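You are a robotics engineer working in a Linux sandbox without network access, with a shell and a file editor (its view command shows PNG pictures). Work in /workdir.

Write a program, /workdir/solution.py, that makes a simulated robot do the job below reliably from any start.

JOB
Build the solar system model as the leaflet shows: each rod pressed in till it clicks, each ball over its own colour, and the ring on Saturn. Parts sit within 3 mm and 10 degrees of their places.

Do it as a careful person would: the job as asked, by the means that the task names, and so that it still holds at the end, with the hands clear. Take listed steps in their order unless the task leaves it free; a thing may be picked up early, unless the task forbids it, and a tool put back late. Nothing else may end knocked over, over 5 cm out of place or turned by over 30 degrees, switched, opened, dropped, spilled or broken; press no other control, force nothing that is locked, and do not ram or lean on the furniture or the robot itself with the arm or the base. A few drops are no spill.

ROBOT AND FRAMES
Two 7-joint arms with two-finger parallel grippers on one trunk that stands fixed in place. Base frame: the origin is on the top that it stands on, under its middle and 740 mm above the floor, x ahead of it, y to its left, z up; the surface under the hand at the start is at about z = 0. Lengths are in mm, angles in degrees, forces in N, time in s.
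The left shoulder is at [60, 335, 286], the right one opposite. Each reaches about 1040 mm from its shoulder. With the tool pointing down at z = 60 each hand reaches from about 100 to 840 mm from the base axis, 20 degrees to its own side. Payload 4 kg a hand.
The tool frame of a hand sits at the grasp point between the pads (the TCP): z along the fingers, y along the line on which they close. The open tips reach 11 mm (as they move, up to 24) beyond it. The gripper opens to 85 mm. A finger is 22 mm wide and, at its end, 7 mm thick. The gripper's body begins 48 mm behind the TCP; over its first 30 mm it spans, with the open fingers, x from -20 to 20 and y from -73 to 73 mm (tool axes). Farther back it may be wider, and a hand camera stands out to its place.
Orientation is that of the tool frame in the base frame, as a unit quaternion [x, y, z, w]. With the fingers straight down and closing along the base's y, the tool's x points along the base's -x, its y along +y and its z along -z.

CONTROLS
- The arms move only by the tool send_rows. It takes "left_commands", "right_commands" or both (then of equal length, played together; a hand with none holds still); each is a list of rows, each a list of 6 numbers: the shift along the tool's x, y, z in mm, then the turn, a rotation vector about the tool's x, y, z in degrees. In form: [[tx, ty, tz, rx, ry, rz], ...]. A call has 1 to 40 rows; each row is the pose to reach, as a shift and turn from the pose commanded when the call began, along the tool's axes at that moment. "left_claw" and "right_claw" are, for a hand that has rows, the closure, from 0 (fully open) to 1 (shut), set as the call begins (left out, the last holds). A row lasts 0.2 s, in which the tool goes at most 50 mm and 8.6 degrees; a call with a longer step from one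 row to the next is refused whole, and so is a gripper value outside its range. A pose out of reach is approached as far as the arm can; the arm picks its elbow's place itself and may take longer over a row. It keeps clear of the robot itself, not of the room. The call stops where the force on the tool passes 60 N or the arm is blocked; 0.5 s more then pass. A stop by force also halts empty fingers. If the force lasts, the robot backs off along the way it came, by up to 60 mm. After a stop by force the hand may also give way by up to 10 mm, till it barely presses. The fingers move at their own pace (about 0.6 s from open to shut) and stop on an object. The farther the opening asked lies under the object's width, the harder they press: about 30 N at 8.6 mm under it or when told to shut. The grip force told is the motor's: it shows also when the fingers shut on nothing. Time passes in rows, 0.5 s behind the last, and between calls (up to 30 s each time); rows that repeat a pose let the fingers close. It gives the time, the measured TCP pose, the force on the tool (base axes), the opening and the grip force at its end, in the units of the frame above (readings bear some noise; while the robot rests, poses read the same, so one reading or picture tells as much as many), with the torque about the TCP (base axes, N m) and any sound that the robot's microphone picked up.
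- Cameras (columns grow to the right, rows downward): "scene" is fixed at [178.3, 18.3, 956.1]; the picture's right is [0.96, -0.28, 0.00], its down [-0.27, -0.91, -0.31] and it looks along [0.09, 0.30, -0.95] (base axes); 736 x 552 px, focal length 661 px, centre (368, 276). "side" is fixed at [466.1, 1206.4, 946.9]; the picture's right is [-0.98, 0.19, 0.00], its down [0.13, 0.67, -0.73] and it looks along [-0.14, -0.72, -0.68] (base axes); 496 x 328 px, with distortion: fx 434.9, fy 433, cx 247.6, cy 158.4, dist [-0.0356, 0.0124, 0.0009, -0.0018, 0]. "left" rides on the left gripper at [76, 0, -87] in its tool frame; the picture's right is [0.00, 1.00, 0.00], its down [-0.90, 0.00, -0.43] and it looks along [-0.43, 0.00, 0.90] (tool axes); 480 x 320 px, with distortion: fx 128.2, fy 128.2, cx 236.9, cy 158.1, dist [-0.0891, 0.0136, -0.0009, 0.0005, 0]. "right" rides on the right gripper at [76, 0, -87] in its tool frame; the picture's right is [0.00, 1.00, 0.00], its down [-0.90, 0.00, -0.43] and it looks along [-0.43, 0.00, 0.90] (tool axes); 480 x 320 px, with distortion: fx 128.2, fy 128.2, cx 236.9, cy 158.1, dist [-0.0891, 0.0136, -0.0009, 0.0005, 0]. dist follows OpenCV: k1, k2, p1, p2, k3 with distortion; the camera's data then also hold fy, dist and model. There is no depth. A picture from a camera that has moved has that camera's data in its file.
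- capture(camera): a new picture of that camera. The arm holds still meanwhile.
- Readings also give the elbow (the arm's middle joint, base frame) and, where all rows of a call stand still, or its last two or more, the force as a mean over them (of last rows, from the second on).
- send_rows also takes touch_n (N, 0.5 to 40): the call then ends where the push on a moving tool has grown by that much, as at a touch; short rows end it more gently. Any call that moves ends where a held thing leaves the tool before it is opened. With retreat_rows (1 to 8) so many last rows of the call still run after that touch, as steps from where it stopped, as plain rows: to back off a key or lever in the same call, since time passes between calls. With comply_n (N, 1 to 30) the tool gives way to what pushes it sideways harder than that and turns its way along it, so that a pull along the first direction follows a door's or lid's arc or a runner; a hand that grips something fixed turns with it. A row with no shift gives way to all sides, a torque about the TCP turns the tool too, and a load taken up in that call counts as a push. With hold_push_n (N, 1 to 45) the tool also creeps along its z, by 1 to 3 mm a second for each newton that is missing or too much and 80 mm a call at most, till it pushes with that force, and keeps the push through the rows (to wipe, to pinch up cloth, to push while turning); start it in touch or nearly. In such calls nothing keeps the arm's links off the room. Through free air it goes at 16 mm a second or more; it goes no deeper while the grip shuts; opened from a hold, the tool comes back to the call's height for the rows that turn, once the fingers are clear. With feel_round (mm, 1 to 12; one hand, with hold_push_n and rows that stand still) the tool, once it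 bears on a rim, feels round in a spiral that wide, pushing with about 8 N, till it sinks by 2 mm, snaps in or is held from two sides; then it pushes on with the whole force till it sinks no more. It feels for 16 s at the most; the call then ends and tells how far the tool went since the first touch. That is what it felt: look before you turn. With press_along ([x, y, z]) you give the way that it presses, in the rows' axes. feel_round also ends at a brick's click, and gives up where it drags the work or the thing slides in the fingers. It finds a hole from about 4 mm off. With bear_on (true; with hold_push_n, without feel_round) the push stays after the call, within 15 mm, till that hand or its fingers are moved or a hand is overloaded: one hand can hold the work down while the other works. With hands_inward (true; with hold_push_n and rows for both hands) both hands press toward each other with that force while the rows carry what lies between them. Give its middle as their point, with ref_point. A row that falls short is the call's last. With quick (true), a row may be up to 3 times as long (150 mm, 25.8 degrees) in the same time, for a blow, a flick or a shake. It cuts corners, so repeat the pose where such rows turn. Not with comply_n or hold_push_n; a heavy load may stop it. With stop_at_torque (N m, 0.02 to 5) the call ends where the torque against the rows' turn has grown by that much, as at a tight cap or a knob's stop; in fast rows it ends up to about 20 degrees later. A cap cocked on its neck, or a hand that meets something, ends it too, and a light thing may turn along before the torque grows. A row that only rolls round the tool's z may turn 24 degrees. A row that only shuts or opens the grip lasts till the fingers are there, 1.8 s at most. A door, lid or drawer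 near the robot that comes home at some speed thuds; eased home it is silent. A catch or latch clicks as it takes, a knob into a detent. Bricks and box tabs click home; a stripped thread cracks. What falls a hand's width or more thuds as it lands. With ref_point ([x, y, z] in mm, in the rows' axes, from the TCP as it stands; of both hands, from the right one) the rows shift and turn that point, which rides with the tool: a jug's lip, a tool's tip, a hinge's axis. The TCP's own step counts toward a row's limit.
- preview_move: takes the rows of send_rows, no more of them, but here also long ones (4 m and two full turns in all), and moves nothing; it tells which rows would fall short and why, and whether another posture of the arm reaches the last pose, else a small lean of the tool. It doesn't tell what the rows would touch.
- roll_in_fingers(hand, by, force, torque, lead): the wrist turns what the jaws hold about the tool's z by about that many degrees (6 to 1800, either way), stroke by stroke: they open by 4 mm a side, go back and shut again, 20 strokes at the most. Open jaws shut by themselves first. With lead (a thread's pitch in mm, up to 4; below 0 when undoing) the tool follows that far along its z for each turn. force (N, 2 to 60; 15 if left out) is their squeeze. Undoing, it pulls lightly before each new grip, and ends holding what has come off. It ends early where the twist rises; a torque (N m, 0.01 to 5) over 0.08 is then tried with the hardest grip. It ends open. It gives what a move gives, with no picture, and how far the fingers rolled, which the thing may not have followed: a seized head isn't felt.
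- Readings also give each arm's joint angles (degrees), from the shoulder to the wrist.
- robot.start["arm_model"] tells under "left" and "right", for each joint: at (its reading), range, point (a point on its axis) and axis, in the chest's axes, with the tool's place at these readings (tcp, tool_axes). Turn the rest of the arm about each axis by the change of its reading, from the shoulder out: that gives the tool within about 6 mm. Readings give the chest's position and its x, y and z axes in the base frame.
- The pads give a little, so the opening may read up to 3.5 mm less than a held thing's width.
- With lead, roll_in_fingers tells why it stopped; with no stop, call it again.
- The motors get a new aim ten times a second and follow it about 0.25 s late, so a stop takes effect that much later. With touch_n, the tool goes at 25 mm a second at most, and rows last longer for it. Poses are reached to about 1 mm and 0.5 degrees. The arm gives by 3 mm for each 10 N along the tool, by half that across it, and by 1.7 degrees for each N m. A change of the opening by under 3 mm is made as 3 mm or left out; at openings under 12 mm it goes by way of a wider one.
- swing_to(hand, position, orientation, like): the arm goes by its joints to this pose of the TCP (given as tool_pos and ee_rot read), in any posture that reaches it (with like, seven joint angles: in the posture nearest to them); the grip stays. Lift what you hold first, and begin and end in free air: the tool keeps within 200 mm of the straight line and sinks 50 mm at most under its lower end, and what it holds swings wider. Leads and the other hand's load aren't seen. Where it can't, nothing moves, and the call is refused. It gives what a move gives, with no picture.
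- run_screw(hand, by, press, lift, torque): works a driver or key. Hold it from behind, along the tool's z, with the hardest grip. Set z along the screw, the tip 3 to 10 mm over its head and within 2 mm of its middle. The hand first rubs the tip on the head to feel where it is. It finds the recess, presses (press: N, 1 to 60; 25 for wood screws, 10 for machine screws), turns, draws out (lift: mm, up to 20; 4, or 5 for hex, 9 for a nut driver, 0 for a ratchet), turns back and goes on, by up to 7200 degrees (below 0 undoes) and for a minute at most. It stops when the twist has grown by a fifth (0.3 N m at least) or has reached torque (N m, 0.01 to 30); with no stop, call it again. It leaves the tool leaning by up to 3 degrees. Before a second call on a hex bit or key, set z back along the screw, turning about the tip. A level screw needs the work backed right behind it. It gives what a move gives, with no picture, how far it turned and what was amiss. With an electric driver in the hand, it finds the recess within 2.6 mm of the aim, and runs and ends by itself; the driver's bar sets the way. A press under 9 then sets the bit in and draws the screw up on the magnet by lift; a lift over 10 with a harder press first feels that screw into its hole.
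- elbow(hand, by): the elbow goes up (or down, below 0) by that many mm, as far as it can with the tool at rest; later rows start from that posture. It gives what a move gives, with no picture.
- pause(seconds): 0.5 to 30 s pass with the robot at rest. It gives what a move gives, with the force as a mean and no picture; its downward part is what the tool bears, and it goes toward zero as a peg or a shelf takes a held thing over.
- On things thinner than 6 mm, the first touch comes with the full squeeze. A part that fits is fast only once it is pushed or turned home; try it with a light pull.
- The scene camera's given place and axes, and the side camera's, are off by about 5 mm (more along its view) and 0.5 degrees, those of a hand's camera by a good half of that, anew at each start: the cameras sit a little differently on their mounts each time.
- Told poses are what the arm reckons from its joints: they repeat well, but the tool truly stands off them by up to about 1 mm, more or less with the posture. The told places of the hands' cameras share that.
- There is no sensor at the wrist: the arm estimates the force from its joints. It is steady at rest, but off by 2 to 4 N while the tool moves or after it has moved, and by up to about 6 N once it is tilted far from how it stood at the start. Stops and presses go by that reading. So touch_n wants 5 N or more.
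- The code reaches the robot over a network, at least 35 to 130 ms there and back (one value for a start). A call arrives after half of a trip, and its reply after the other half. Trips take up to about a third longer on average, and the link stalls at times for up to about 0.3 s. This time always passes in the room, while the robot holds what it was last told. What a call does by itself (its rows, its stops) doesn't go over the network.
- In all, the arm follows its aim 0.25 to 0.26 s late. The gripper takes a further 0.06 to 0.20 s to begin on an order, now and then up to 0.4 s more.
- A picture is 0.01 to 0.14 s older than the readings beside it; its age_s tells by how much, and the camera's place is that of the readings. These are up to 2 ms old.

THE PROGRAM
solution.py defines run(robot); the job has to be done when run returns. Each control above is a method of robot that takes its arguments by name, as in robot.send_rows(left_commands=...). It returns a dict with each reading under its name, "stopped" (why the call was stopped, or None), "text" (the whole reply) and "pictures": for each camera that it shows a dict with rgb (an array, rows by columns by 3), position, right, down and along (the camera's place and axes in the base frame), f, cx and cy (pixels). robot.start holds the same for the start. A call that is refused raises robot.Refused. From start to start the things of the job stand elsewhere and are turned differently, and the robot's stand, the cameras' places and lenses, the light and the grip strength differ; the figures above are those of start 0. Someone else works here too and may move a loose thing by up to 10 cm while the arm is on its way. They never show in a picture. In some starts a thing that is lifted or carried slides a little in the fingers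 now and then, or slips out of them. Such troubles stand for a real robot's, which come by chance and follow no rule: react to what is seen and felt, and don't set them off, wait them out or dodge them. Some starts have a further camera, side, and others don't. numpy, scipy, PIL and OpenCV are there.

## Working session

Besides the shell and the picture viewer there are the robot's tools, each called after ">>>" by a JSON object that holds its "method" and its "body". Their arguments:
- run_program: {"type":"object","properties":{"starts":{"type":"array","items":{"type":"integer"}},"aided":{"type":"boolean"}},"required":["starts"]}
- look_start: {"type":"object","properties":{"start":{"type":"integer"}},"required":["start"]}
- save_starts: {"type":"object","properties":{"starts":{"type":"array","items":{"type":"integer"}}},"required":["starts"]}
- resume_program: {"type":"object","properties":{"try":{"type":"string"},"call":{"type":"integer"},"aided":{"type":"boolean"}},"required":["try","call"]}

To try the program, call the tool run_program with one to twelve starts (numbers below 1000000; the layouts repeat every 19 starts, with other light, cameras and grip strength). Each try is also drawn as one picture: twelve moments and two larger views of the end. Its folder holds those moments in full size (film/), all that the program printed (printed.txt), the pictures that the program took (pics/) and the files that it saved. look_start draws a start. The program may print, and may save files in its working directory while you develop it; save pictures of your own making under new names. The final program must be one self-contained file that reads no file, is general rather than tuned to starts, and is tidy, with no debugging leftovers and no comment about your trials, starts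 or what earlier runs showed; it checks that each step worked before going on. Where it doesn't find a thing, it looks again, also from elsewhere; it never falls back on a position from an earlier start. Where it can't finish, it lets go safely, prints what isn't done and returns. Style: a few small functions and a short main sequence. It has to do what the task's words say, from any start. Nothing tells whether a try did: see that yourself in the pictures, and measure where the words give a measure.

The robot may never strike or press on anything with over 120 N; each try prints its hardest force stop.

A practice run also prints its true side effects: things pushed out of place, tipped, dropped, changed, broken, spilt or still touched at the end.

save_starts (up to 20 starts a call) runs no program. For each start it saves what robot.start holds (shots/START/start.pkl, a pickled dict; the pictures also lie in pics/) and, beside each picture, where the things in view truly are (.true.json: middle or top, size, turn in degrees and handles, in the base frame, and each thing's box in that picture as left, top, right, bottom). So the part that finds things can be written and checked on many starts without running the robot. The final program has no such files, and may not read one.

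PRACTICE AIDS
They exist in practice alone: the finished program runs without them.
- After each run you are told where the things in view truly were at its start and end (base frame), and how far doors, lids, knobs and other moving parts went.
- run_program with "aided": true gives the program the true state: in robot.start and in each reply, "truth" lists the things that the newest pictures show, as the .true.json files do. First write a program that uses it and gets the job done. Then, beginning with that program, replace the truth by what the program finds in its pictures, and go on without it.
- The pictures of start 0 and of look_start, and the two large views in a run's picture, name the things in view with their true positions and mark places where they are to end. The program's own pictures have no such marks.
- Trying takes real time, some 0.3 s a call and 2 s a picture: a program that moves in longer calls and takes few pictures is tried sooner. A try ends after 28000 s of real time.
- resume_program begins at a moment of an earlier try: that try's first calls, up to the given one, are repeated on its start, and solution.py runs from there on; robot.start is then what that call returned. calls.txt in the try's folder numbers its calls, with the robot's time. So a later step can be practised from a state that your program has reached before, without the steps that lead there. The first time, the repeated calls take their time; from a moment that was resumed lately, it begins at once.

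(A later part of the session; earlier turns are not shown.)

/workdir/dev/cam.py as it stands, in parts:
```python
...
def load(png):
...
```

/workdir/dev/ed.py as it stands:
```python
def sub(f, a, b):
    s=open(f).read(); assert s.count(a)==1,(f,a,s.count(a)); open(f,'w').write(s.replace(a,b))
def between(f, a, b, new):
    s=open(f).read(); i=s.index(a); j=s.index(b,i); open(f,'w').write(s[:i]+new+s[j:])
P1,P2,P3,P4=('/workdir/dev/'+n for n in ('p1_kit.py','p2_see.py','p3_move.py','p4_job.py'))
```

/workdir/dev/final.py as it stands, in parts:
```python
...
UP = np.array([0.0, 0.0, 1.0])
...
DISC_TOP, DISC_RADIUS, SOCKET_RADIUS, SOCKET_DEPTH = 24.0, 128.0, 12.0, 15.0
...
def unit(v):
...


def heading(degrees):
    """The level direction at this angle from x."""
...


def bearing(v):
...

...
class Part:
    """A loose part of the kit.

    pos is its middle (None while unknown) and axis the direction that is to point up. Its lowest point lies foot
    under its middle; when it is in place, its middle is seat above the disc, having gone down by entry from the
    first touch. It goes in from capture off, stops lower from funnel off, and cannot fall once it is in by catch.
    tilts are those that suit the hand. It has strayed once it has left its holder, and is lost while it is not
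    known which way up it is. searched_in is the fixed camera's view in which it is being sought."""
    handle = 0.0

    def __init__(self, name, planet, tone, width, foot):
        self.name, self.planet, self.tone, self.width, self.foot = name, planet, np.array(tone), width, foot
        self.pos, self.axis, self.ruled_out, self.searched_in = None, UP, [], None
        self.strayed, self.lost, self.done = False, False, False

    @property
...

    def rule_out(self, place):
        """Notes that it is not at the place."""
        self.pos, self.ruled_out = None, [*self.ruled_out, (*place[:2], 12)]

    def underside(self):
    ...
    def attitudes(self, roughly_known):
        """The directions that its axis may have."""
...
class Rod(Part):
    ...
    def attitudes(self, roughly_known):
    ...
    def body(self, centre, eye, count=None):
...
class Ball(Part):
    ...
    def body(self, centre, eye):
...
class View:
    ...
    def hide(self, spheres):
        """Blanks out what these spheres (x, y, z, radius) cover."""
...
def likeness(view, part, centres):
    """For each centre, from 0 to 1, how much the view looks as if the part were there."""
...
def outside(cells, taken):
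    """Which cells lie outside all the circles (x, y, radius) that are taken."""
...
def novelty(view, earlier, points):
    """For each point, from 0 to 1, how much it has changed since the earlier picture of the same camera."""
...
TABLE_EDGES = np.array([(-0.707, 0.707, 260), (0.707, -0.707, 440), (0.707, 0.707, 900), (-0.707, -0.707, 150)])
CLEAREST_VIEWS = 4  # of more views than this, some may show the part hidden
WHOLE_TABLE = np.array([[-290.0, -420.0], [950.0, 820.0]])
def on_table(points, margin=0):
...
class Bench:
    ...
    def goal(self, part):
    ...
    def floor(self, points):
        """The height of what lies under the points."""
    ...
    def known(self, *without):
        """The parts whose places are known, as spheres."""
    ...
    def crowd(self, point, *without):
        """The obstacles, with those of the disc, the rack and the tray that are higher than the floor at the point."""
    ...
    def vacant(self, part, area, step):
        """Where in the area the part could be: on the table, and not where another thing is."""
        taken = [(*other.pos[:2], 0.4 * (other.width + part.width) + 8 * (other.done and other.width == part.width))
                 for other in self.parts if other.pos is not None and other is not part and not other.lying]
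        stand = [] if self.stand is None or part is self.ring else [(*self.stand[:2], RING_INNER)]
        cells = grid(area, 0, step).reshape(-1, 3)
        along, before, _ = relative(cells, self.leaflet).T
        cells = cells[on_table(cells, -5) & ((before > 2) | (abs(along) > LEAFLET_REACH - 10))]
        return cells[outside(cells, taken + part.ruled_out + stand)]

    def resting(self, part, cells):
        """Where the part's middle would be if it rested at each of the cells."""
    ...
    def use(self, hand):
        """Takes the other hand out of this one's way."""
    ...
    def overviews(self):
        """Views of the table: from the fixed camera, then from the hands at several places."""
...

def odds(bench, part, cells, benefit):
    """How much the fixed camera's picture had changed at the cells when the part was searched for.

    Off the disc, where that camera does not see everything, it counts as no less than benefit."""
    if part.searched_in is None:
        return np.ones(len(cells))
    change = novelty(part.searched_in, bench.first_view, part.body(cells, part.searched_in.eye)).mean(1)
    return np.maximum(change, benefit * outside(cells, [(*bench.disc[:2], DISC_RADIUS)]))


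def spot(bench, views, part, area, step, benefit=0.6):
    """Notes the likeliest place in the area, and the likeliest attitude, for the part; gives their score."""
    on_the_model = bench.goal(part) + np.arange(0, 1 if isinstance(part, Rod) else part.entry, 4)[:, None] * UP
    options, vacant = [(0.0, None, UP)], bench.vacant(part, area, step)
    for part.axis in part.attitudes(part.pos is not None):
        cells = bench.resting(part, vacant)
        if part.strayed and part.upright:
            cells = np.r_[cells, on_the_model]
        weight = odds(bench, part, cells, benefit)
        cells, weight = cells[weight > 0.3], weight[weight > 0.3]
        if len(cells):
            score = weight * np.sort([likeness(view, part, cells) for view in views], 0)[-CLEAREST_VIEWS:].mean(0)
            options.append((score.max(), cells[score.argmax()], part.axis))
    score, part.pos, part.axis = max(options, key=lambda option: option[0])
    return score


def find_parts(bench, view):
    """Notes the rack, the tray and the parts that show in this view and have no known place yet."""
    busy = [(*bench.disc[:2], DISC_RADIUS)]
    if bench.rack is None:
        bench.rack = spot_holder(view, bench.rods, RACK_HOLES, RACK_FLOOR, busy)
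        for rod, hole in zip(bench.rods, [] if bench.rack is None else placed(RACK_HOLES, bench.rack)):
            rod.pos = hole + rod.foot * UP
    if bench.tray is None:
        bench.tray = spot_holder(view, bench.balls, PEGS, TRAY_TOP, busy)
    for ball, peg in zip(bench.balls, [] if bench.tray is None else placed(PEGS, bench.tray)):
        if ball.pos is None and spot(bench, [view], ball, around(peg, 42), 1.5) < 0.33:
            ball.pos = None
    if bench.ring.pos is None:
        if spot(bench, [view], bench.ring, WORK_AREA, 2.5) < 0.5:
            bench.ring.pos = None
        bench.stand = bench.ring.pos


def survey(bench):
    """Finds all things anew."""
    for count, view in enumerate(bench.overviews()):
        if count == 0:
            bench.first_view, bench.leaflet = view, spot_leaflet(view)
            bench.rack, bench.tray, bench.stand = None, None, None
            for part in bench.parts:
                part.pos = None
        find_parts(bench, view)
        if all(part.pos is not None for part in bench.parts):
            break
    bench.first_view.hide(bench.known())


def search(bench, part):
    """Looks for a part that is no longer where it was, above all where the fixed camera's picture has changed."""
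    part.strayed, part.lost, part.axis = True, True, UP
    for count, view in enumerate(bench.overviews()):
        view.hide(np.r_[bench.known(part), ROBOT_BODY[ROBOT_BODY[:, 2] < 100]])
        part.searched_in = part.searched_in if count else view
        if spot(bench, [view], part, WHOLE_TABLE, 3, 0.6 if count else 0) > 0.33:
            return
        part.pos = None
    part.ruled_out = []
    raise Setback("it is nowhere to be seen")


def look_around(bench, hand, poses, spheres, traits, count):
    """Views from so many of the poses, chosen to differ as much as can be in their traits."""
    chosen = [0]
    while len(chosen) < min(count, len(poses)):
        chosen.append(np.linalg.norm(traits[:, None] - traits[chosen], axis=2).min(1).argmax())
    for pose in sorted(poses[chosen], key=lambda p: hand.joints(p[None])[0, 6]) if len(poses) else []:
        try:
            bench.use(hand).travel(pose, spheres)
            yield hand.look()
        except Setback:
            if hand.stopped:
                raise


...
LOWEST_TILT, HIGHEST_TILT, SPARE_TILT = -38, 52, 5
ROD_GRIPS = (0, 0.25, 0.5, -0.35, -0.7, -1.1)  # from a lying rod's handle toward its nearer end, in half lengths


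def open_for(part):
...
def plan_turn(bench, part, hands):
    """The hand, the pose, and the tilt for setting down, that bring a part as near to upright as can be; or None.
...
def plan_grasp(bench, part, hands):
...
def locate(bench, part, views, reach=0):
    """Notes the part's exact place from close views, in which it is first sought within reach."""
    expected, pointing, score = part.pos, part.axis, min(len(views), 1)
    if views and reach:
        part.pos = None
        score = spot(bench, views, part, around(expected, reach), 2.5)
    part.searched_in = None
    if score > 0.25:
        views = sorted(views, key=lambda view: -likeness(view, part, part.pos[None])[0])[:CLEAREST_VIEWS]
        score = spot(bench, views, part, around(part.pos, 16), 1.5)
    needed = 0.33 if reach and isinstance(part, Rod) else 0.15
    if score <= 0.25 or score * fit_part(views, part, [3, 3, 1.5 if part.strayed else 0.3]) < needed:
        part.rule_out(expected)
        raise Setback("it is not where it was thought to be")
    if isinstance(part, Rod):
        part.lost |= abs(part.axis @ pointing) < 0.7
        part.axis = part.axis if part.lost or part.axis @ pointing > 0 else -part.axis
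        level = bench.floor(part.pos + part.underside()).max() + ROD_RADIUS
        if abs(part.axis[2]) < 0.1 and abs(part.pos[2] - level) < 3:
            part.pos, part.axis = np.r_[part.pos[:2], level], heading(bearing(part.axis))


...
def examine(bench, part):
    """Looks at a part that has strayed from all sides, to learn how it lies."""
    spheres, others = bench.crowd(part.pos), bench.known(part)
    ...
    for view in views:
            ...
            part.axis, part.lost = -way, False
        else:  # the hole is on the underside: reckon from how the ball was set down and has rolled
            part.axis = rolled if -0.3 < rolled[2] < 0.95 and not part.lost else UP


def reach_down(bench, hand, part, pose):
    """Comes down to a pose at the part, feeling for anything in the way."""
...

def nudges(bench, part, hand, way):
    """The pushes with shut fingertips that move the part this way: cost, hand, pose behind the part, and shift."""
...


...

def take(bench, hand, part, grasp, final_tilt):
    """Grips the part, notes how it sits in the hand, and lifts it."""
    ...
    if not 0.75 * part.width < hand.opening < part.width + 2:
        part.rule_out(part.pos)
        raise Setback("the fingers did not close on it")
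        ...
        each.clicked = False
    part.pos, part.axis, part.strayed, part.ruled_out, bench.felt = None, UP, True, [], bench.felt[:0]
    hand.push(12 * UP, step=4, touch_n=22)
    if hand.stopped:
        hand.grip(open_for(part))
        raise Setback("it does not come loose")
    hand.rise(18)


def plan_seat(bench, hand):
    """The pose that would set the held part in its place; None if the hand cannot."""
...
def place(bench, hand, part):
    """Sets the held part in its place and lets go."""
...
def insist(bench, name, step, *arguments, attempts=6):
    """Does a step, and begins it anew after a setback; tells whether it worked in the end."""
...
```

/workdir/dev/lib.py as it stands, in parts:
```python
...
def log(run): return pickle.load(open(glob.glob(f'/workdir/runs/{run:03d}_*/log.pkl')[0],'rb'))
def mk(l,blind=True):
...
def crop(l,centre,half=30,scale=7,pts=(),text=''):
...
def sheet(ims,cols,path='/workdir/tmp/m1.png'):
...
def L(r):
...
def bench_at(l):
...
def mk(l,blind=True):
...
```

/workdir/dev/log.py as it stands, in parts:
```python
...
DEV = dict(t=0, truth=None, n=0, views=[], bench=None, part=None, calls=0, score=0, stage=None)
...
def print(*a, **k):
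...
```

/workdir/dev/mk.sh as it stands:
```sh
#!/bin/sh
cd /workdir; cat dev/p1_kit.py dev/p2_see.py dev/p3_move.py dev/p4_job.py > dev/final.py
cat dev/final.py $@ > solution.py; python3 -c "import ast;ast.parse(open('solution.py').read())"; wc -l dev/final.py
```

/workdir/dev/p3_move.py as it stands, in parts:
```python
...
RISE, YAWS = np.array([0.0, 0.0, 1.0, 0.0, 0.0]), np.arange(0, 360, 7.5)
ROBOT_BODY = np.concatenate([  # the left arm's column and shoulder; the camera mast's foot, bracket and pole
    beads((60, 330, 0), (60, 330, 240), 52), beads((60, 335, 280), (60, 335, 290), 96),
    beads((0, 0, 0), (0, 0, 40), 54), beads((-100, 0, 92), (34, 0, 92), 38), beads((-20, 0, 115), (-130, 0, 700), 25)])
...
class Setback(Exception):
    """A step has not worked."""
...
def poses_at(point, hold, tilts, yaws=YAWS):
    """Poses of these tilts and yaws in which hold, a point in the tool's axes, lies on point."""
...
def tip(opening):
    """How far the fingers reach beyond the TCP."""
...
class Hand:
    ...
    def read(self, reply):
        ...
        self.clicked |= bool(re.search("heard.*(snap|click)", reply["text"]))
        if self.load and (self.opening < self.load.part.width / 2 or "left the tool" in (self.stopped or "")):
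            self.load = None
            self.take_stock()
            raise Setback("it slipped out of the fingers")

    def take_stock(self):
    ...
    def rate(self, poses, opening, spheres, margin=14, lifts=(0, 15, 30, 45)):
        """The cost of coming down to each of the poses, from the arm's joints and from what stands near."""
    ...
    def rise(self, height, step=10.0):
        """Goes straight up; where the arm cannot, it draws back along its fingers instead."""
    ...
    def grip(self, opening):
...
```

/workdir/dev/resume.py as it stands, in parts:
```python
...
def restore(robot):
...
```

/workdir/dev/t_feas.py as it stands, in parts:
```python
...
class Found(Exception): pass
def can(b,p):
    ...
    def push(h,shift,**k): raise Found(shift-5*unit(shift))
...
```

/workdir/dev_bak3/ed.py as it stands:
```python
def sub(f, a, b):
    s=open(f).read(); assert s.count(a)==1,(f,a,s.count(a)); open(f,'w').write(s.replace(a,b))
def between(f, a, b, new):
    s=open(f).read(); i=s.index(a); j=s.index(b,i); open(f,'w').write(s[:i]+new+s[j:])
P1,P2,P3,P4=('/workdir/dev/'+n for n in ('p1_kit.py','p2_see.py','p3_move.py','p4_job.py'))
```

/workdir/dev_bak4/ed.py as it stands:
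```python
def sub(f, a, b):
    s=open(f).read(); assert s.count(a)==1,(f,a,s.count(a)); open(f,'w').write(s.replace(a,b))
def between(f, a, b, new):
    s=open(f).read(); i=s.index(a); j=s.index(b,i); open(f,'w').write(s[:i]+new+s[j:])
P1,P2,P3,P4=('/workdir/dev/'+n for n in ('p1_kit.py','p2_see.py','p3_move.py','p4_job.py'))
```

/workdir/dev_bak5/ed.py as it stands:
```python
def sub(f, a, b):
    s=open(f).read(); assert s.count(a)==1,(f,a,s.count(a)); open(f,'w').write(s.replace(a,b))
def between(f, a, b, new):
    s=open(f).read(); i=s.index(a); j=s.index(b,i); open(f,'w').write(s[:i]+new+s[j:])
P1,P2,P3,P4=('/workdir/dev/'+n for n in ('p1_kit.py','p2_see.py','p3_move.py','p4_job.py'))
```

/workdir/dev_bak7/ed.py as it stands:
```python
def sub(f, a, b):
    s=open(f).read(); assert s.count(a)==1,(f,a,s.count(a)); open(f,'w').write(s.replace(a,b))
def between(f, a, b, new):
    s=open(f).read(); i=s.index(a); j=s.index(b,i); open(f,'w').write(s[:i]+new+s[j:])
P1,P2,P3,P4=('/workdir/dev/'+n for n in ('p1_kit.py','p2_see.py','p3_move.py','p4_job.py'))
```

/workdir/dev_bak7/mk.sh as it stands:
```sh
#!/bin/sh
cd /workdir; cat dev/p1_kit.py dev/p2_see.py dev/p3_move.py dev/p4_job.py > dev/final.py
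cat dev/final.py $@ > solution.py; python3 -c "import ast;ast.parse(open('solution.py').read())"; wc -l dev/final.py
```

```bash
cd /workdir; mkdir -p dev_bak8 && cp dev/p*.py dev_bak8/; cat > /tmp/e.py <<'E'
exec(open('/workdir/dev/ed.py').read())
sub(P1, '''known which way up it is. searched_in is the fixed camera's view in which it is being sought."""''',
 '''known which way up it is. last_known is where it was last seen or held, missed_at lists where it has since been
    sought in vain, and searched_in is the fixed camera's view in which it is being sought."""''')
sub(P1, '''        self.pos, self.axis, self.ruled_out, self.searched_in = None, UP, [], None
''', '''        self.pos, self.axis, self.nudged = None, UP, []
        self.last_known, self.missed_at, self.searched_in = None, [], None
''')
sub(P1, '''    def rule_out(self, place):
        """Notes that it is not at the place."""
        self.pos, self.ruled_out = None, [*self.ruled_out, (*place[:2], 12)]
''', '''    def miss(self, place):
        """Notes that it has not been found at the place."""
        self.pos, self.missed_at = None, [*self.missed_at, place]
''')
sub(P3, '''        if self.load and (self.opening < self.load.part.width / 2 or "left the tool" in (self.stopped or "")):
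            self.load = None
            self.take_stock()
            raise Setback("it slipped out of the fingers")
''', '''        if self.load:
            self.load.part.last_known = self.pos + self.axes @ self.load.middle
            if self.opening < self.load.part.width / 2 or "left the tool" in (self.stopped or ""):
                self.load = None
                self.take_stock()
                raise Setback("it slipped out of the fingers")
''')
sub(P4, 'taken + part.ruled_out + stand', 'taken + stand')
between(P4, 'def odds(', 'def find_parts', '''def odds(bench, part, cells, benefit):
    """How likely a part that has been searched for is at the cells: as far as the fixed camera's picture had changed.

    Off the disc, where that camera does not see everything, it is no less than benefit. A fallen rod seldom stands."""
    if part.searched_in is None:
        return np.ones(len(cells))
    change = novelty(part.searched_in, bench.first_view, part.body(cells, part.searched_in.eye)).mean(1)
    change = np.maximum(change, benefit * outside(cells, [(*bench.disc[:2], DISC_RADIUS)]))
    if isinstance(part, Rod) and part.upright and part.nest is not None:
        change[cells[:, 2] - part.foot > bench.floor(cells) - 1] *= 0.4
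    return change


def nearness(part, cells):
    """Weights for a search: more near where the part was last, less where it has been missed."""
    weight = np.prod([1 - 0.4 * ~outside(cells, [(*place[:2], 40)]) for place in part.missed_at], 0)
    away = 0 if part.last_known is None else np.linalg.norm(cells[:, :2] - part.last_known[:2], axis=1)
    return weight * (0.55 + 0.45 * np.exp(-(away / 280) ** 2))


def spot(bench, views, part, area, step, benefit=0.6):
    """Notes the likeliest place in the area, and the likeliest attitude, for the part; gives their score."""
    on_the_model = bench.goal(part) + np.arange(0, 1 if isinstance(part, Rod) else part.entry, 4)[:, None] * UP
    options, vacant = [(0.0, None, UP)], bench.vacant(part, area, step)
    for part.axis in part.attitudes(part.pos is not None):
        cells = bench.resting(part, vacant)
        if part.strayed and part.upright:
            cells = np.r_[cells, on_the_model]
        weight = odds(bench, part, cells, benefit)
        cells, weight = cells[weight > 0.3], weight[weight > 0.3]
        if len(cells):
            score = weight * np.sort([likeness(view, part, cells) for view in views], 0)[-CLEAREST_VIEWS:].mean(0)
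            score *= nearness(part, cells) if area is WHOLE_TABLE else 1
            options.append((score.max(), cells[score.argmax()], part.axis))
    score, part.pos, part.axis = max(options, key=lambda option: option[0])
    return score


''')
sub(P4, '''            break
    bench.first_view.hide(bench.known())
''', '''            break
    bench.first_view.hide(bench.known())
    for part in bench.parts:
        part.last_known = part.pos
''')
between(P4, '    part.strayed, part.lost, part.axis = True, True, UP', 'def look_around', '''    part.strayed, part.lost, sightings = True, True, [(0.12, None, UP)]
    for count, view in enumerate(bench.overviews()):
        view.hide(np.r_[bench.known(part), ROBOT_BODY[ROBOT_BODY[:, 2] < 100]])
        part.pos, part.searched_in = None, part.searched_in if count else view
        sightings.append((spot(bench, [view], part, WHOLE_TABLE, 3, 0.6 if count else 0), part.pos, part.axis))
        if sightings[-1][0] > 0.3:
            break
    _, part.pos, part.axis = max(sightings, key=lambda sighting: sighting[0])
    if part.pos is None:
        part.missed_at = []
        raise Setback("it is nowhere to be seen")


''')
sub(P4, '''    needed = 0.33 if reach''', '''    needed = 0.22 if reach''')
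sub(P4, '''        part.rule_out(expected)
        raise Setback("it is not where it was thought to be")
''', '''        part.miss(expected)
        raise Setback("it is not where it was thought to be")
''')
sub(P4, 'abs(part.pos[2] - level) < 3', 'abs(part.pos[2] - level) < 5')
sub(P4, 'part.rule_out(part.pos)', 'part.miss(part.pos)')
sub(P4, 'part.strayed, part.ruled_out, bench.felt', 'part.strayed, part.missed_at, bench.felt')
sub(P4, '''ROD_GRIPS = (0, 0.25, 0.5, -0.35''', '''ROD_GRIPS = (0, 0.2, -0.35''')
sub(P4, '''        else:  # the hole is on the underside: reckon from how the ball was set down and has rolled
            part.axis = rolled if -0.3 < rolled[2] < 0.95 and not part.lost else UP
''', '''        elif part.lost:  # the hole is underneath; if the ball has been turned, it was so before as well
            part.axis = unit(part.axis + UP)
        else:  # reckon from how the ball was set down and has rolled
            part.axis = rolled if -0.3 < rolled[2] < 0.95 else UP
''')
sub(P4, '''    hand.grip(open_for(part))
    hand.rise(45)


def make_room''', '''    hand.grip(open_for(part))
    bench.robot.pause(seconds=2.5)  # lets it come to rest between the fingers
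    hand.rise(45)


def make_room''')
E
python3 /tmp/e.py; grep -n "ruled_out\|rule_out" dev/*.py | grep -v "x_res\|clean_032\|final\|base" | cut -c1-150; cat dev/t_feas.py; cat dev/t_cases.py | head -40
```

```text
dev/t_false.py:17:    print(run[-3:], scene, len(vs), 'aim', at, r, f"{S['score']:.2f} x {S.get('sup', 0):.2f}", *S.get('at', ())); part.ruled_out = [
# how often a fallen part can be got at; usage: t_feas.py kind[,kind] N
exec(open('/workdir/dev/lib.py').read())
TR=[{t['name']:t for f in glob.glob(f'/workdir/shots/{i}/pics/*.true.json') for t in json.load(open(f))['things']} for i in range(19)]
LEAF=spot_leaflet(View(R0.start['pictures']['scene']))
def world(i,k):
    T=TR[i]; b=Bench(R0); d=T['orbit disc']; b.disc=np.r_[d['centre'][:2],24,d['yaw']]; b.rack=np.array([452.5,544.4,6,315]); b.tray=np.array([106,148,12,135.])
    for r,hole in zip(b.rods,placed(RACK_HOLES,b.rack)): r.pos=hole+r.foot*UP
    for p in b.parts[9:]: p.pos=np.array(T['planet ring' if p.name=='ring' else p.name]['centre'],float)
    b.stand=b.ring.pos; b.leaflet=LEAF; installed(b,b.parts[:k]); p=b.parts[k]
    if isinstance(p,Rod): p.nest=np.r_[p.pos[:2],RACK_TOP]
    p.strayed=p.lost=True; p.pos=None
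    return b,p
def sample(kind,seed):
    rng=np.random.default_rng(seed); what,where=kind.split('-')
    b,p=world(rng.integers(19),rng.integers(9)+9*(what=='ball'))
    while True:
        c={'disc':b.disc,'rack':b.rack,'tray':b.tray,'gap':(b.disc+b.rack)/2,'table':np.array([200,200,0.]),'edge':b.disc}[where][:3]*[1,1,0]
        xy=c+np.r_[rng.uniform(-1,1,2)*{'table':280,'gap':110,'edge':160}.get(where,130),0]
        p.axis=heading(rng.uniform(0,360)) if what=='rod' else UP if what=='post' or rng.random()<.25 else unit(rng.normal(size=3))
        p.pos=b.resting(p,xy[None])[0]; fl=b.floor(xy[None])[0]; ondisc=np.linalg.norm(xy[:2]-b.disc[:2])<DISC_RADIUS
        if {'disc':not ondisc,'rack':ondisc or fl!=24,'tray':fl!=12}.get(where,fl!=0) or not on_table(xy[None],5)[0]: continue
        if where=='edge' and np.linalg.norm(xy[:2]-b.disc[:2])>DISC_RADIUS+p.width/2+8: continue
        if what=='rod' and p.pos[2]>fl+5: continue
        s,o=p.spheres(),b.crowd(p.pos,p)
        if (np.linalg.norm(s[:,None,:3]-o[:,:3],axis=-1)-s[:,3:]-o[:,3]).min()>0: return b,p
class Found(Exception): pass
def can(b,p):
    if plan_grasp(b,p,list(b.hands.values())): return 'grip'
    pos=p.pos; b.use=lambda h:h; globals()['reach_down']=lambda *a:0
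    def push(h,shift,**k): raise Found(shift-5*unit(shift))
    Hand.grip,Hand.push=lambda *a:0,push
    try:
        for n in (1,2,3):
            at=p.pos
            try: nudge(b,p)
            except Found as f: p.pos=np.minimum(at+f.args[0],b.resting(p,at+f.args[0][None])[0])
            if V: print('  nudged',at,p.pos)
            if plan_grasp(b,p,list(b.hands.values())): return f'nudge{n}'
    except Setback: return None
    finally: p.pos=pos
V=0
if __name__=='__main__':
    import collections
    for kind in sys.argv[1].split(','):
        C=collections.Counter(); t0=time.time(); bad=[]
        for seed in range(int(sys.argv[2])):
            b,p=sample(kind,seed); r=can(b,p); group=b.rods if isinstance(p,Rod) else b.balls
            if not r and isinstance(p,Ball) and 'tray' not in kind:
                keep=[q.pos for q in b.balls]
                for q in b.balls: q.pos=None if q.done else q.pos
                r=can(b,p); r=r and 'bare '+r
                for q,x in zip(b.balls,keep): q.pos=x
            if not r:
                installed(b,[q for q in group if q is not p and not q.done]); r=can(b,p); r=r and 'later '+r
            C[r]+=1
            if not r: bad.append((seed,*p.pos[:2].round().astype(int).tolist()))
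        print(kind,dict(C),f'{time.time()-t0:.0f}s',bad,flush=True)
exec(open('/workdir/dev/t_feas.py').read().split("if __name__")[0])
V=1
for run,call,pos,axis in (('221',589,(264,287,35.5),(0.3,0.3,-.9)),('222',565,(184.2,317,17.3),(.52,-.61,-.6)),('224',190,(465,512,28),(-.8,.6,0)),('224',742,(-99,64,13.5),(0.3,0.3,-.9)),
        ('225',74,(422,464,4),(-.57,.82,0)),('225',661,(422,464,4),(-.57,.82,0)),('225',692,(389,503,4),(-.65,.76,0)),('226',357,(381.5,380.2,28),(1,.07,0)),('227',782,(133,91.4,28.5),UP)):
    l=[l for l in L('036_start'+run) if l['call']<=call][-1]; b,p=bench_at(l); p.pos=np.array(pos,float); p.axis=unit(np.array(axis,float)); p.lost=p.strayed=True
    t0=time.time(); r=plan_grasp(b,p,list(b.hands.values())); print(run,call,p.name,r and (r[0].side,r[1],r[2]),can(b,p),f'{time.time()-t0:.0f}s',flush=True)
```

```bash
cd /workdir; cat > /tmp/e.py <<'E'
exec(open('/workdir/dev/ed.py').read())
sub(P4, 'def spot(bench, views, part, area, step, benefit=0.6):', 'def spot(bench, views, part, area, step, benefit=0.6, prior=lambda part, cells: 1):')
sub(P4, '''            score *= nearness(part, cells) if area is WHOLE_TABLE else 1
''', '''            score *= prior(part, cells)
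''')
sub(P4, '''        part.pos, part.searched_in = None, part.searched_in if count else view
        sightings.append((spot(bench, [view], part, WHOLE_TABLE, 3, 0.6 if count else 0), part.pos, part.axis))
        if sightings[-1][0] > 0.3:
''', '''        part.pos, part.axis, part.searched_in = None, UP, part.searched_in if count else view
        score = spot(bench, [view], part, WHOLE_TABLE, 3, 0.6 if count else 0, nearness)
        sightings.append((score, part.pos, part.axis))
        if score > 0.3:
''')
between(P4, 'def nudges(', 'def take(', '''def pushed(part, shift):
    """The part as it would lie after a push; a rod that is pushed nearly lengthwise is guided into line."""
    moved = copy.copy(part)
    moved.pos = part.pos + shift
    moved.axis = unit(shift * (shift @ part.axis)) if part.lying and abs(unit(shift) @ part.axis) > 0.8 else part.axis
    return moved


def nudges(bench, part, hand, way):
    """The pushes with shut fingertips that move the part this way: cost, hand, pose behind the part, and shift."""
    spheres, body, across = bench.crowd(part.pos, part), part.spheres(), np.cross(UP, way)
    extent = min(part.foot, 10 / (abs(across @ part.axis) + 0.01)) if part.lying else part.width / 2
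    behind = part.pos - (16 + extent) * way
    behind[2] = min(bench.floor(np.array([behind, part.pos])).max() + 2.5, part.pos[2] + part.width / 4)
    points = behind + np.outer((0, -4, 4, -8, 8) if part.lying else [0], across)
    poses = np.concatenate([poses_at(p, tip(0) * UP, range(-45, 46, 15), bearing(way) + YAWS[::12]) for p in points])
    poses[:, 2] += 11 * np.abs(np.sin(np.radians(poses[:, 4])))
    cost = hand.rate(poses, 0, np.r_[spheres, body], 8)
    extra = np.abs(poses[:, 4]) / 20 + np.arange(len(poses)) / 50 + 2 * max(way[:2] @ TABLE_EDGES[0, :2], 0)
    for length in range(15, 130, 15):
        poses, extra, cost, body = poses[cost < 8], extra[cost < 8], cost[cost < 8], pushed(part, length * way).spheres()
        room = (np.linalg.norm(body[:, None, :3] - spheres[:, :3], axis=-1) - spheres[:, 3]).min() - body[0, 3]
        if not len(poses) or room < -length / 6 or not on_table(part.pos + length * way[None], 20):
            return
        cost = np.maximum(cost, hand.rate(poses + np.r_[(length + 5) * way, 0, 0], 0, spheres, 8))
        best = np.where(cost < 8, cost + extra, np.inf)
        if np.isfinite(best.min()):
            yield best.min() + length / 80 - min(room, 25) / 8, hand, poses[best.argmin()], length * way


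def nudge(bench, part):
    """Pushes a part that lies where no hand can grip it to where one can, or at least to where there is more room."""
    def frees(option):
        moved = pushed(stuck, option[3])
        moved.pos = np.minimum(moved.pos, bench.resting(moved, moved.pos[None])[0])
        return bench.floor(moved.pos[None]) < moved.pos[2] and plan_turn(bench, moved, hands)

    stuck, hands = copy.copy(part), list(bench.hands.values())
    ways = heading(bearing(part.axis) + np.add.outer((0, 180), ROD_NUDGES).ravel() if part.lying else YAWS[::4])
    ways = [way for way in ways if outside(part.pos + 60 * way, part.nudged)]
    options = sorted((o for hand in hands for way in ways for o in nudges(bench, part, hand, way)), key=lambda o: o[0])
    part.pos = None
    if not options or stuck.pos[2] > bench.floor(stuck.pos[None]) + part.width / 2 + 12:
        raise Setback("no hand can get at it")
    _, hand, pose, shift = next(filter(frees, options[:30]), options[0])
    part.pos, part.nudged = stuck.pos, [*part.nudged[-4:], (*(stuck.pos + 60 * unit(shift))[:2], 7)]
    bench.use(hand).grip(0)
    reach_down(bench, hand, part, pose)
    part.pos, bench.felt = None, bench.felt[:0]
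    hand.push(shift + 5 * unit(shift), step=4, touch_n=10)
    hand.push(-4 * unit(shift), step=4)
    hand.rise(45)


''')
sub(P4, '''toward its nearer end, in half lengths
''', '''toward its nearer end, in half lengths
ROD_NUDGES = (0, -10, 10, -20, 20, -32, 32, 90)  # angles between a lying rod and a push
''')
sub(P1, '''sought in vain, and searched_in is the fixed camera's view in which it is being sought."""''', '''sought in vain, and searched_in is the fixed camera's view in which it is being sought. nudged holds circles round
    the aims of the last pushes, which are not to be repeated."""''')
E
python3 /tmp/e.py; sed -i 's/except Found as f: p.pos=np.minimum(at+f.args\[0\],b.resting(p,at+f.args\[0\]\[None\])\[0\])/except Found as f: p.pos=at; p.axis=pushed(p,f.args[0]).axis; p.pos=np.minimum(at+f.args[0],b.resting(p,at+f.args[0][None])[0])/; s/pos=p.pos; b.use/pos,ax=p.pos,p.axis; b.use/; s/finally: p.pos=pos/finally: p.pos,p.axis,p.nudged=pos,ax,[]/' dev/t_feas.py
cat > /tmp/a.py <<'E'
exec(open('/workdir/dev/t_feas.py').read().split("if __name__")[0])
V=1
for run,call,pos,axis in (('037_start232',291,(420.6,456,4),(-.41,.91,0)),('037_start232',1300,(420.6,456,4),(-.41,.91,0)),('036_start225',74,(422,464,4),(-.57,.82,0)),('036_start225',692,(389,503,4),(-.65,.76,0)),('036_start226',357,(381.5,380.2,28),(1,.07,0)),('037_start235',598,(386.6,494.2,4),(-.82,.57,0)),('037_start238',517,(535.3,446.5,4),(.31,.95,0))):
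    l=[l for l in L(run) if l['call']<=call][-1]; b,p=bench_at(l); p.pos=np.array(pos,float); p.axis=unit(np.array(axis,float)); p.lost=p.strayed=True
    t0=time.time(); r=plan_grasp(b,p,list(b.hands.values())); print(run,call,p.name,r and (r[0].side,r[1],r[2]),can(b,p),f'{time.time()-t0:.0f}s',flush=True)
E
python3 /tmp/a.py
```

```text
  nudged [420.6 456.    4. ] [431.1 445.3   4. ]
037_start232 291 grey rod of venus None nudge1 4s
  nudged [420.6 456.    4. ] [507.9 397.7   4. ]
037_start232 1300 grey rod of venus None nudge1 4s
  nudged [422. 464.   4.] [385.2 489.9   4. ]
036_start225 74 white rod of neptune None nudge1 5s
  nudged [389. 503.   4.] [447.5 434.6   4. ]
036_start225 692 white rod of neptune None nudge1 7s
036_start226 357 black rod of jupiter ('left', array([364.8, 379. ,  49.9,   4. ,  -2. ]), np.float64(-2.0)) grip 0s
037_start235 598 black rod of saturn ('left', array([352.1, 518.2,  27.2, 145.2, -38. ]), np.float64(52.0)) grip 0s
037_start238 517 black rod of jupiter ('left', array([546.8, 481.8,  25.9, 251.9,  -2. ]), np.float64(-2.0)) grip 0s
```

```bash
cd /workdir; cat > /tmp/e.py <<'E'
exec(open('/workdir/dev/ed.py').read())
sub(P4, '''    moved = copy.copy(part)
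    moved.pos = part.pos + shift
    moved.axis = unit(shift * (shift @ part.axis)) if part.lying and abs(unit(shift) @ part.axis) > 0.8 else part.axis
    return moved
''', '''    moved, along = copy.copy(part), unit(shift) @ part.axis
    moved.pos = part.pos + shift
    if part.lying and abs(along) > 0.8:
        moved.axis = unit(part.axis + along * shift / 25)
    return moved
''')
E
python3 /tmp/e.py; python3 /tmp/a.py | head -8; timeout 500 python3 dev/t_feas.py rod-gap,rod-disc,rod-rack,rod-edge 30
```

```text
  nudged [420.6 456.    4. ] [445.5 439.3   4. ]
037_start232 291 grey rod of venus None nudge1 4s
  nudged [420.6 456.    4. ] [507.9 397.7   4. ]
037_start232 1300 grey rod of venus None nudge1 4s
  nudged [422. 464.   4.] [385.2 489.9   4. ]
036_start225 74 white rod of neptune None nudge1 5s
  nudged [389. 503.   4.] [447.5 434.6   4. ]
036_start225 692 white rod of neptune None nudge1 6s
rod-gap {'grip': 28, 'nudge1': 2} 11s []
rod-disc {'grip': 29, 'nudge1': 1} 4s []
rod-rack {'grip': 26, 'nudge1': 4} 14s []
rod-edge {'nudge1': 23, 'nudge2': 1, 'grip': 3, None: 2, 'later nudge1': 1} 185s [(5, 188, 364), (21, 215, 435)]Traceback (most recent call last):
  File "/tmp/a.py", line 5, in <module>
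    t0=time.time(); r=plan_grasp(b,p,list(b.hands.values())); print(run,call,p.name,r and (r[0].side,r[1],r[2]),can(b,p),f'{time.time()-t0:.0f}s',flush=True)
                                                              ~~~~~^^^^^^^^^^^^^^^^^^^^^^^^^^^^^^^^^^^^^^^^^^^^^^^^^^^^^^^^^^^^^^^^^^^^^^^^^^^^^^^^^^^^^^^^^^
BrokenPipeError: [Errno 32] Broken pipe
Exception ignored on flushing sys.stdout:
BrokenPipeError: [Errno 32] Broken pipe
```

```bash
cd /workdir; cat > dev/res.sh <<'E'
#!/bin/sh
# res.sh RUN CALL "part name" x y
cd /workdir; python3 dev/resume.py $1 $2 >/dev/null
cat > dev/x_t7.py <<F

def _run(robot):
    b = restore(robot)
    p = next(p for p in b.parts if p.name == "$3"); p.pos, p.last_known = None, np.array([$4, $5, 50.])
    DEV['cap'] = 600
    insist(b, p.name, install, p)
    insist(b, "clearing", let_go)
    print('done', p.done)
F
sh dev/mk.sh dev/log.py dev/x_res.py dev/x_t7.py
E
sh dev/res.sh 037_start232 269 "grey rod of venus" 420 480; sed -n 266,272p runs/037_start232/calls.txt; grep -n "^S = " dev/x_res.py | grep -o "'nests': \[[^}]*'leaflet'" | cut -c1-700
```

```text
1562 dev/final.py
266 527.5 s send_rows
267 529.2 s send_rows
268 530.8 s send_rows
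269 533.6 s swing_to
270 533.6 s capture
271 533.8 s capture
272 556.5 s swing_to
'nests': [np.array([374.73727026673293, 551.6645676443796, 24.0]), np.array([409.703316550332, 587.0731759787232, 24.0]), np.array([445.0082621477645, 621.9829487129222, 24.0]), np.array([417.22188183270225, 509.0301512046576, 24.0]), np.array([452.36086853392374, 544.4062413952865, 24.0]), None, None, None, None], 'leaflet'
```

>>> {"method": "resume_program", "body": {"try": "037_start232", "call": 269, "aided": true}}

```text
start 232: the program ran to its end; ended at 1932 s after 600 calls; force stops 0; side effects: none; picture: runs/038_start232/film.png
truly, at the start (base frame, mm): orbit disc middle [342.0, 324.0, 12.0], turned -130.0 degrees; sun ball middle [217.0, 139.0, 39.0], turned -135.0 degrees; mercury ball middle [132.0, 124.0, 23.0], turned -135.0 degrees; venus ball middle [8.0, 167.0, 25.0], turned -111.0 degrees; earth ball middle [166.0, 88.0, 26.0], turned -135.0 degrees; mars ball middle [115.0, 236.0, 24.0], turned -144.0 degrees; jupiter ball middle [115.0, 37.0, 35.0], turned -135.0 degrees; saturn ball middle [55.0, 98.0, 30.0], turned -135.0 degrees; uranus ball middle [157.0, 199.0, 28.0], turned -135.0 degrees; neptune ball middle [46.0, 209.0, 28.0], turned -135.0 degrees; planet ring middle [562.0, 435.0, 17.0], turned 135.0 degrees; long rod middle [460.0, 467.0, 57.0], turned 135.0 degrees; medium rod middle [417.0, 509.0, 46.0], turned 135.0 degrees; medium rod middle [453.0, 544.0, 46.0], turned 135.0 degrees; medium rod middle [488.0, 580.0, 46.0], turned 135.0 degrees; short rod middle [375.0, 552.0, 35.0], turned 135.0 degrees
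truly, at the end (base frame, mm): orbit disc middle [342.0, 324.0, 12.0], turned -130.0 degrees; sun ball middle [217.0, 139.0, 39.0], turned -135.0 degrees; mercury ball middle [132.0, 124.0, 23.0], turned -135.0 degrees; venus ball middle [8.0, 167.0, 25.0], turned -111.0 degrees; earth ball middle [166.0, 88.0, 26.0], turned -135.0 degrees; mars ball middle [115.0, 236.0, 24.0], turned -144.0 degrees; jupiter ball middle [115.0, 37.0, 35.0], turned -135.0 degrees; saturn ball middle [55.0, 98.0, 30.0], turned -135.0 degrees; uranus ball middle [157.0, 199.0, 28.0], turned -135.0 degrees; neptune ball middle [46.0, 209.0, 28.0], turned -135.0 degrees; planet ring middle [562.0, 435.0, 17.0], turned 135.0 degrees; long rod middle [460.0, 467.0, 57.0], turned 135.0 degrees; medium rod middle [411.0, 343.0, 49.0], turned 137.0 degrees; medium rod middle [424.0, 467.0, 4.0], turned 42.0 degrees; medium rod middle [488.0, 580.0, 46.0], turned 135.0 degrees; short rod middle [265.0, 242.0, 38.0], turned 113.0 degrees
grey rod of venus: it could not be taken upright
grey rod of venus: it could not be taken upright
grey rod of venus: it could not be taken upright
call cap
end 1313 s real, cpu 350
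```

```bash
cd /workdir; grep -v "disc \[\|via \|like \|ELBOW\|turn None\|ROOM\|nudged\|search" runs/038_start232/trace.txt | cut -c1-170 | head -60; cat > /tmp/a.py <<'E'
exec(open('/workdir/dev/lib.py').read())
ls=[l for l in L('038_start232') if l['hand']=='scene'][::2]
sheet([crop(l,(421,456,4),70,2) for l in ls][:16],4)
E
python3 /tmp/a.py
```

```text
[0 0] == grey rod of venus
[24 590]    fit 4v score 0.62 sup 0.74 [420.9 454.6   4.3] [-0.42, 0.91, -0.0] moved [-0.6 -0.9  0.3] true (array([ 0.1,  1.4, -0.3]), 90)
[24 590]    NUDGE [420.9 454.6   4. ] [-0.4  0.9  0. ]
[24 590]    turn left [469.3 410.9  27.2 310.7 -38. ] 52.0
[60 676]    fit 4v score 0.63 sup 0.83 [426.1 452.9   4.2] [-0.47, 0.88, 0.01] moved [ 0.1 -1.1  0.2] true (array([-0.1,  1.1, -0.2]), 90)
[60 676]    NUDGE [426.1 452.9   4. ] [-0.5  0.9  0. ]
[60 676]    turn left [461.6 417.6  27.2 308.9 -38. ] 52.0
[93 756]    fit 4v score 0.60 sup 0.86 [425.3 455.1   3.8] [-0.48, 0.88, -0.03] moved [ 0.3 -1.9 -0.2] true (array([ 0.7, -1.1,  0.2]), 90)
[93 756]    NUDGE [425.3 455.1   4. ] [-0.5  0.9  0. ]
[93 756]    turn left [483.4 378.9  27.2 305.4 -38. ] 52.0
[128 836]    fit 4v score 0.59 sup 0.85 [428.4 453.1   3.9] [-0.5, 0.87, 0.0] moved [-0.6  0.1 -0.1] true (array([-0.4,  0.9,  0.1]), 90)
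[128 836]    NUDGE [428.4 453.1   4. ] [-0.5  0.9  0. ]
[128 836]    turn left [461.6 415.   27.2 307.2 -38. ] 52.0
[163 914]    fit 4v score 0.61 sup 0.87 [428.5 453.1   4.1] [-0.5, 0.87, 0.0] moved [ 1.  -1.4  0.1] true (array([-0.5,  0.9, -0.1]), 90)
[163 914]    NUDGE [428.5 453.1   4. ] [-0.5  0.9  0. ]
[172 938] PRINT grey rod of venus: it could not be taken upright
[176 945] == grey rod of venus
[200 996]    fit 4v score 0.62 sup 0.82 [428.1 452.1   4.4] [-0.5, 0.87, -0.0] moved [0.6 0.1 0.4] true (array([-0.1,  1.9, -0.4]), 90)
[200 996]    NUDGE [428.1 452.1   4. ] [-0.5  0.9  0. ]
[235 1066]    fit 4v score 0.62 sup 0.89 [427.2 455.6   3.7] [-0.5, 0.87, -0.01] moved [-0.3 -0.4 -0.3] true (array([ 0.8, -1.6,  0.3]), 90)
[235 1066]    NUDGE [427.2 455.6   4. ] [-0.5  0.9  0. ]
[270 1143]    fit 4v score 0.67 sup 0.70 [419.8 459.6   9.4] [-0.51, 0.85, -0.09] moved [-1.7 -2.4  1.4] true (array([ 3.2,  0.4, -5.4]), 90)
[270 1143]    NUDGE [419.8 459.6   9.4] [-0.5  0.9 -0.1]
[270 1143]    turn left [467.  414.   30.  311.7 -38. ] 49.0
[304 1223]    fit 4v score 0.66 sup 0.74 [418.9 460.9   9.4] [-0.48, 0.87, -0.15] moved [-0.6 -0.1  1.4] true (array([ 4.1, -0.9, -5.4]), 90)
[304 1223]    NUDGE [418.9 460.9   9.4] [-0.5  0.9 -0.2]
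[304 1223]    turn left [470.4 421.1  32.1 315.  -38. ] 48.0
[338 1304]    fit 4v score 0.64 sup 0.76 [418.  461.9   9.9] [-0.48, 0.86, -0.15] moved [-3.  -0.6  2. ] true (array([ 5. , -1.9, -5.9]), 90)
[338 1304]    NUDGE [418.  461.9   9.9] [-0.5  0.9 -0.1]
[338 1304]    turn left [477.  386.5  30.  306.2 -38. ] 49.0
[346 1328] PRINT grey rod of venus: it could not be taken upright
[350 1336] == grey rod of venus
[374 1392]    fit 4v score 0.56 sup 0.73 [423.1 459.4   3.7] [-0.53, 0.85, 0.0] moved [ 0.6 -0.6 -0.3] true (array([-0.1,  0.6,  0.3]), 90)
[374 1392]    NUDGE [423.1 459.4   4. ] [-0.5  0.8  0. ]
[374 1392]    turn left [460.1 415.   27.2 307.4 -38. ] 52.0
[408 1470]    fit 4v score 0.65 sup 0.72 [419.9 459.8   9. ] [-0.52, 0.85, -0.09] moved [-1.6 -2.2  1. ] true (array([ 3.1,  0.2, -5. ]), 90)
[408 1470]    NUDGE [419.9 459.8   4. ] [-0.5  0.9  0. ]
[443 1543]    fit 4v score 0.60 sup 0.60 [423.  464.2   2.6] [-0.56, 0.83, -0.02] moved [ 2.  -1.3 -1.4] true (array([-2. , -1.2,  1.4]), 90)
[443 1543]    NUDGE [423.  464.2   4. ] [-0.6  0.8  0. ]
[443 1543]    turn left [492.9 424.6  27.2 323.4 -38. ] 52.0
[480 1642]    fit 4v score 0.75 sup 0.83 [427.9 461.    4.2] [-0.63, 0.78, 0.01] moved [0.4 0.  0.2] true (array([ 0.1,  1. , -0.2]), 90)
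[480 1642]    NUDGE [427.9 461.    4. ] [-0.6  0.8  0. ]
[480 1642]    turn left [480.7 422.2  27.2 319.4 -38. ] 52.0
[517 1737]    fit 4v score 0.73 sup 0.76 [428.  461.    3.9] [-0.63, 0.78, 0.02] moved [ 0.5 -0.  -0.1] true (array([-0. ,  1. ,  0.1]), 90)
[517 1737]    NUDGE [428. 461.   4.] [-0.6  0.8  0. ]
[517 1737]    turn left [475.8 415.8  27.2 314.5 -38. ] 52.0
[526 1762] PRINT grey rod of venus: it could not be taken upright
[529 1768] == grey rod of venus
[555 1824]    fit 4v score 0.62 sup 0.71 [427.9 461.2   3.9] [-0.63, 0.78, 0.01] moved [-1.1  1.7 -0.1] true (array([0.1, 0.8, 0.1]), 90)
[555 1824]    NUDGE [427.9 461.2   4. ] [-0.6  0.8  0. ]
[589 1904]    fit 4v score 0.74 sup 0.85 [423.4 466.5   4. ] [-0.68, 0.73, 0.02] moved [-0.6  0.5  0. ] true (array([ 0.6,  0.5, -0. ]), 90)
[589 1904]    NUDGE [423.4 466.5   4. ] [-0.7  0.7  0. ]
[589 1904]    turn left [474.  424.5  27.2 318.2 -38. ] 52.0
[600 1932] PRINT call cap
[600 1932] PRINT end 1313 s real, cpu 350
```

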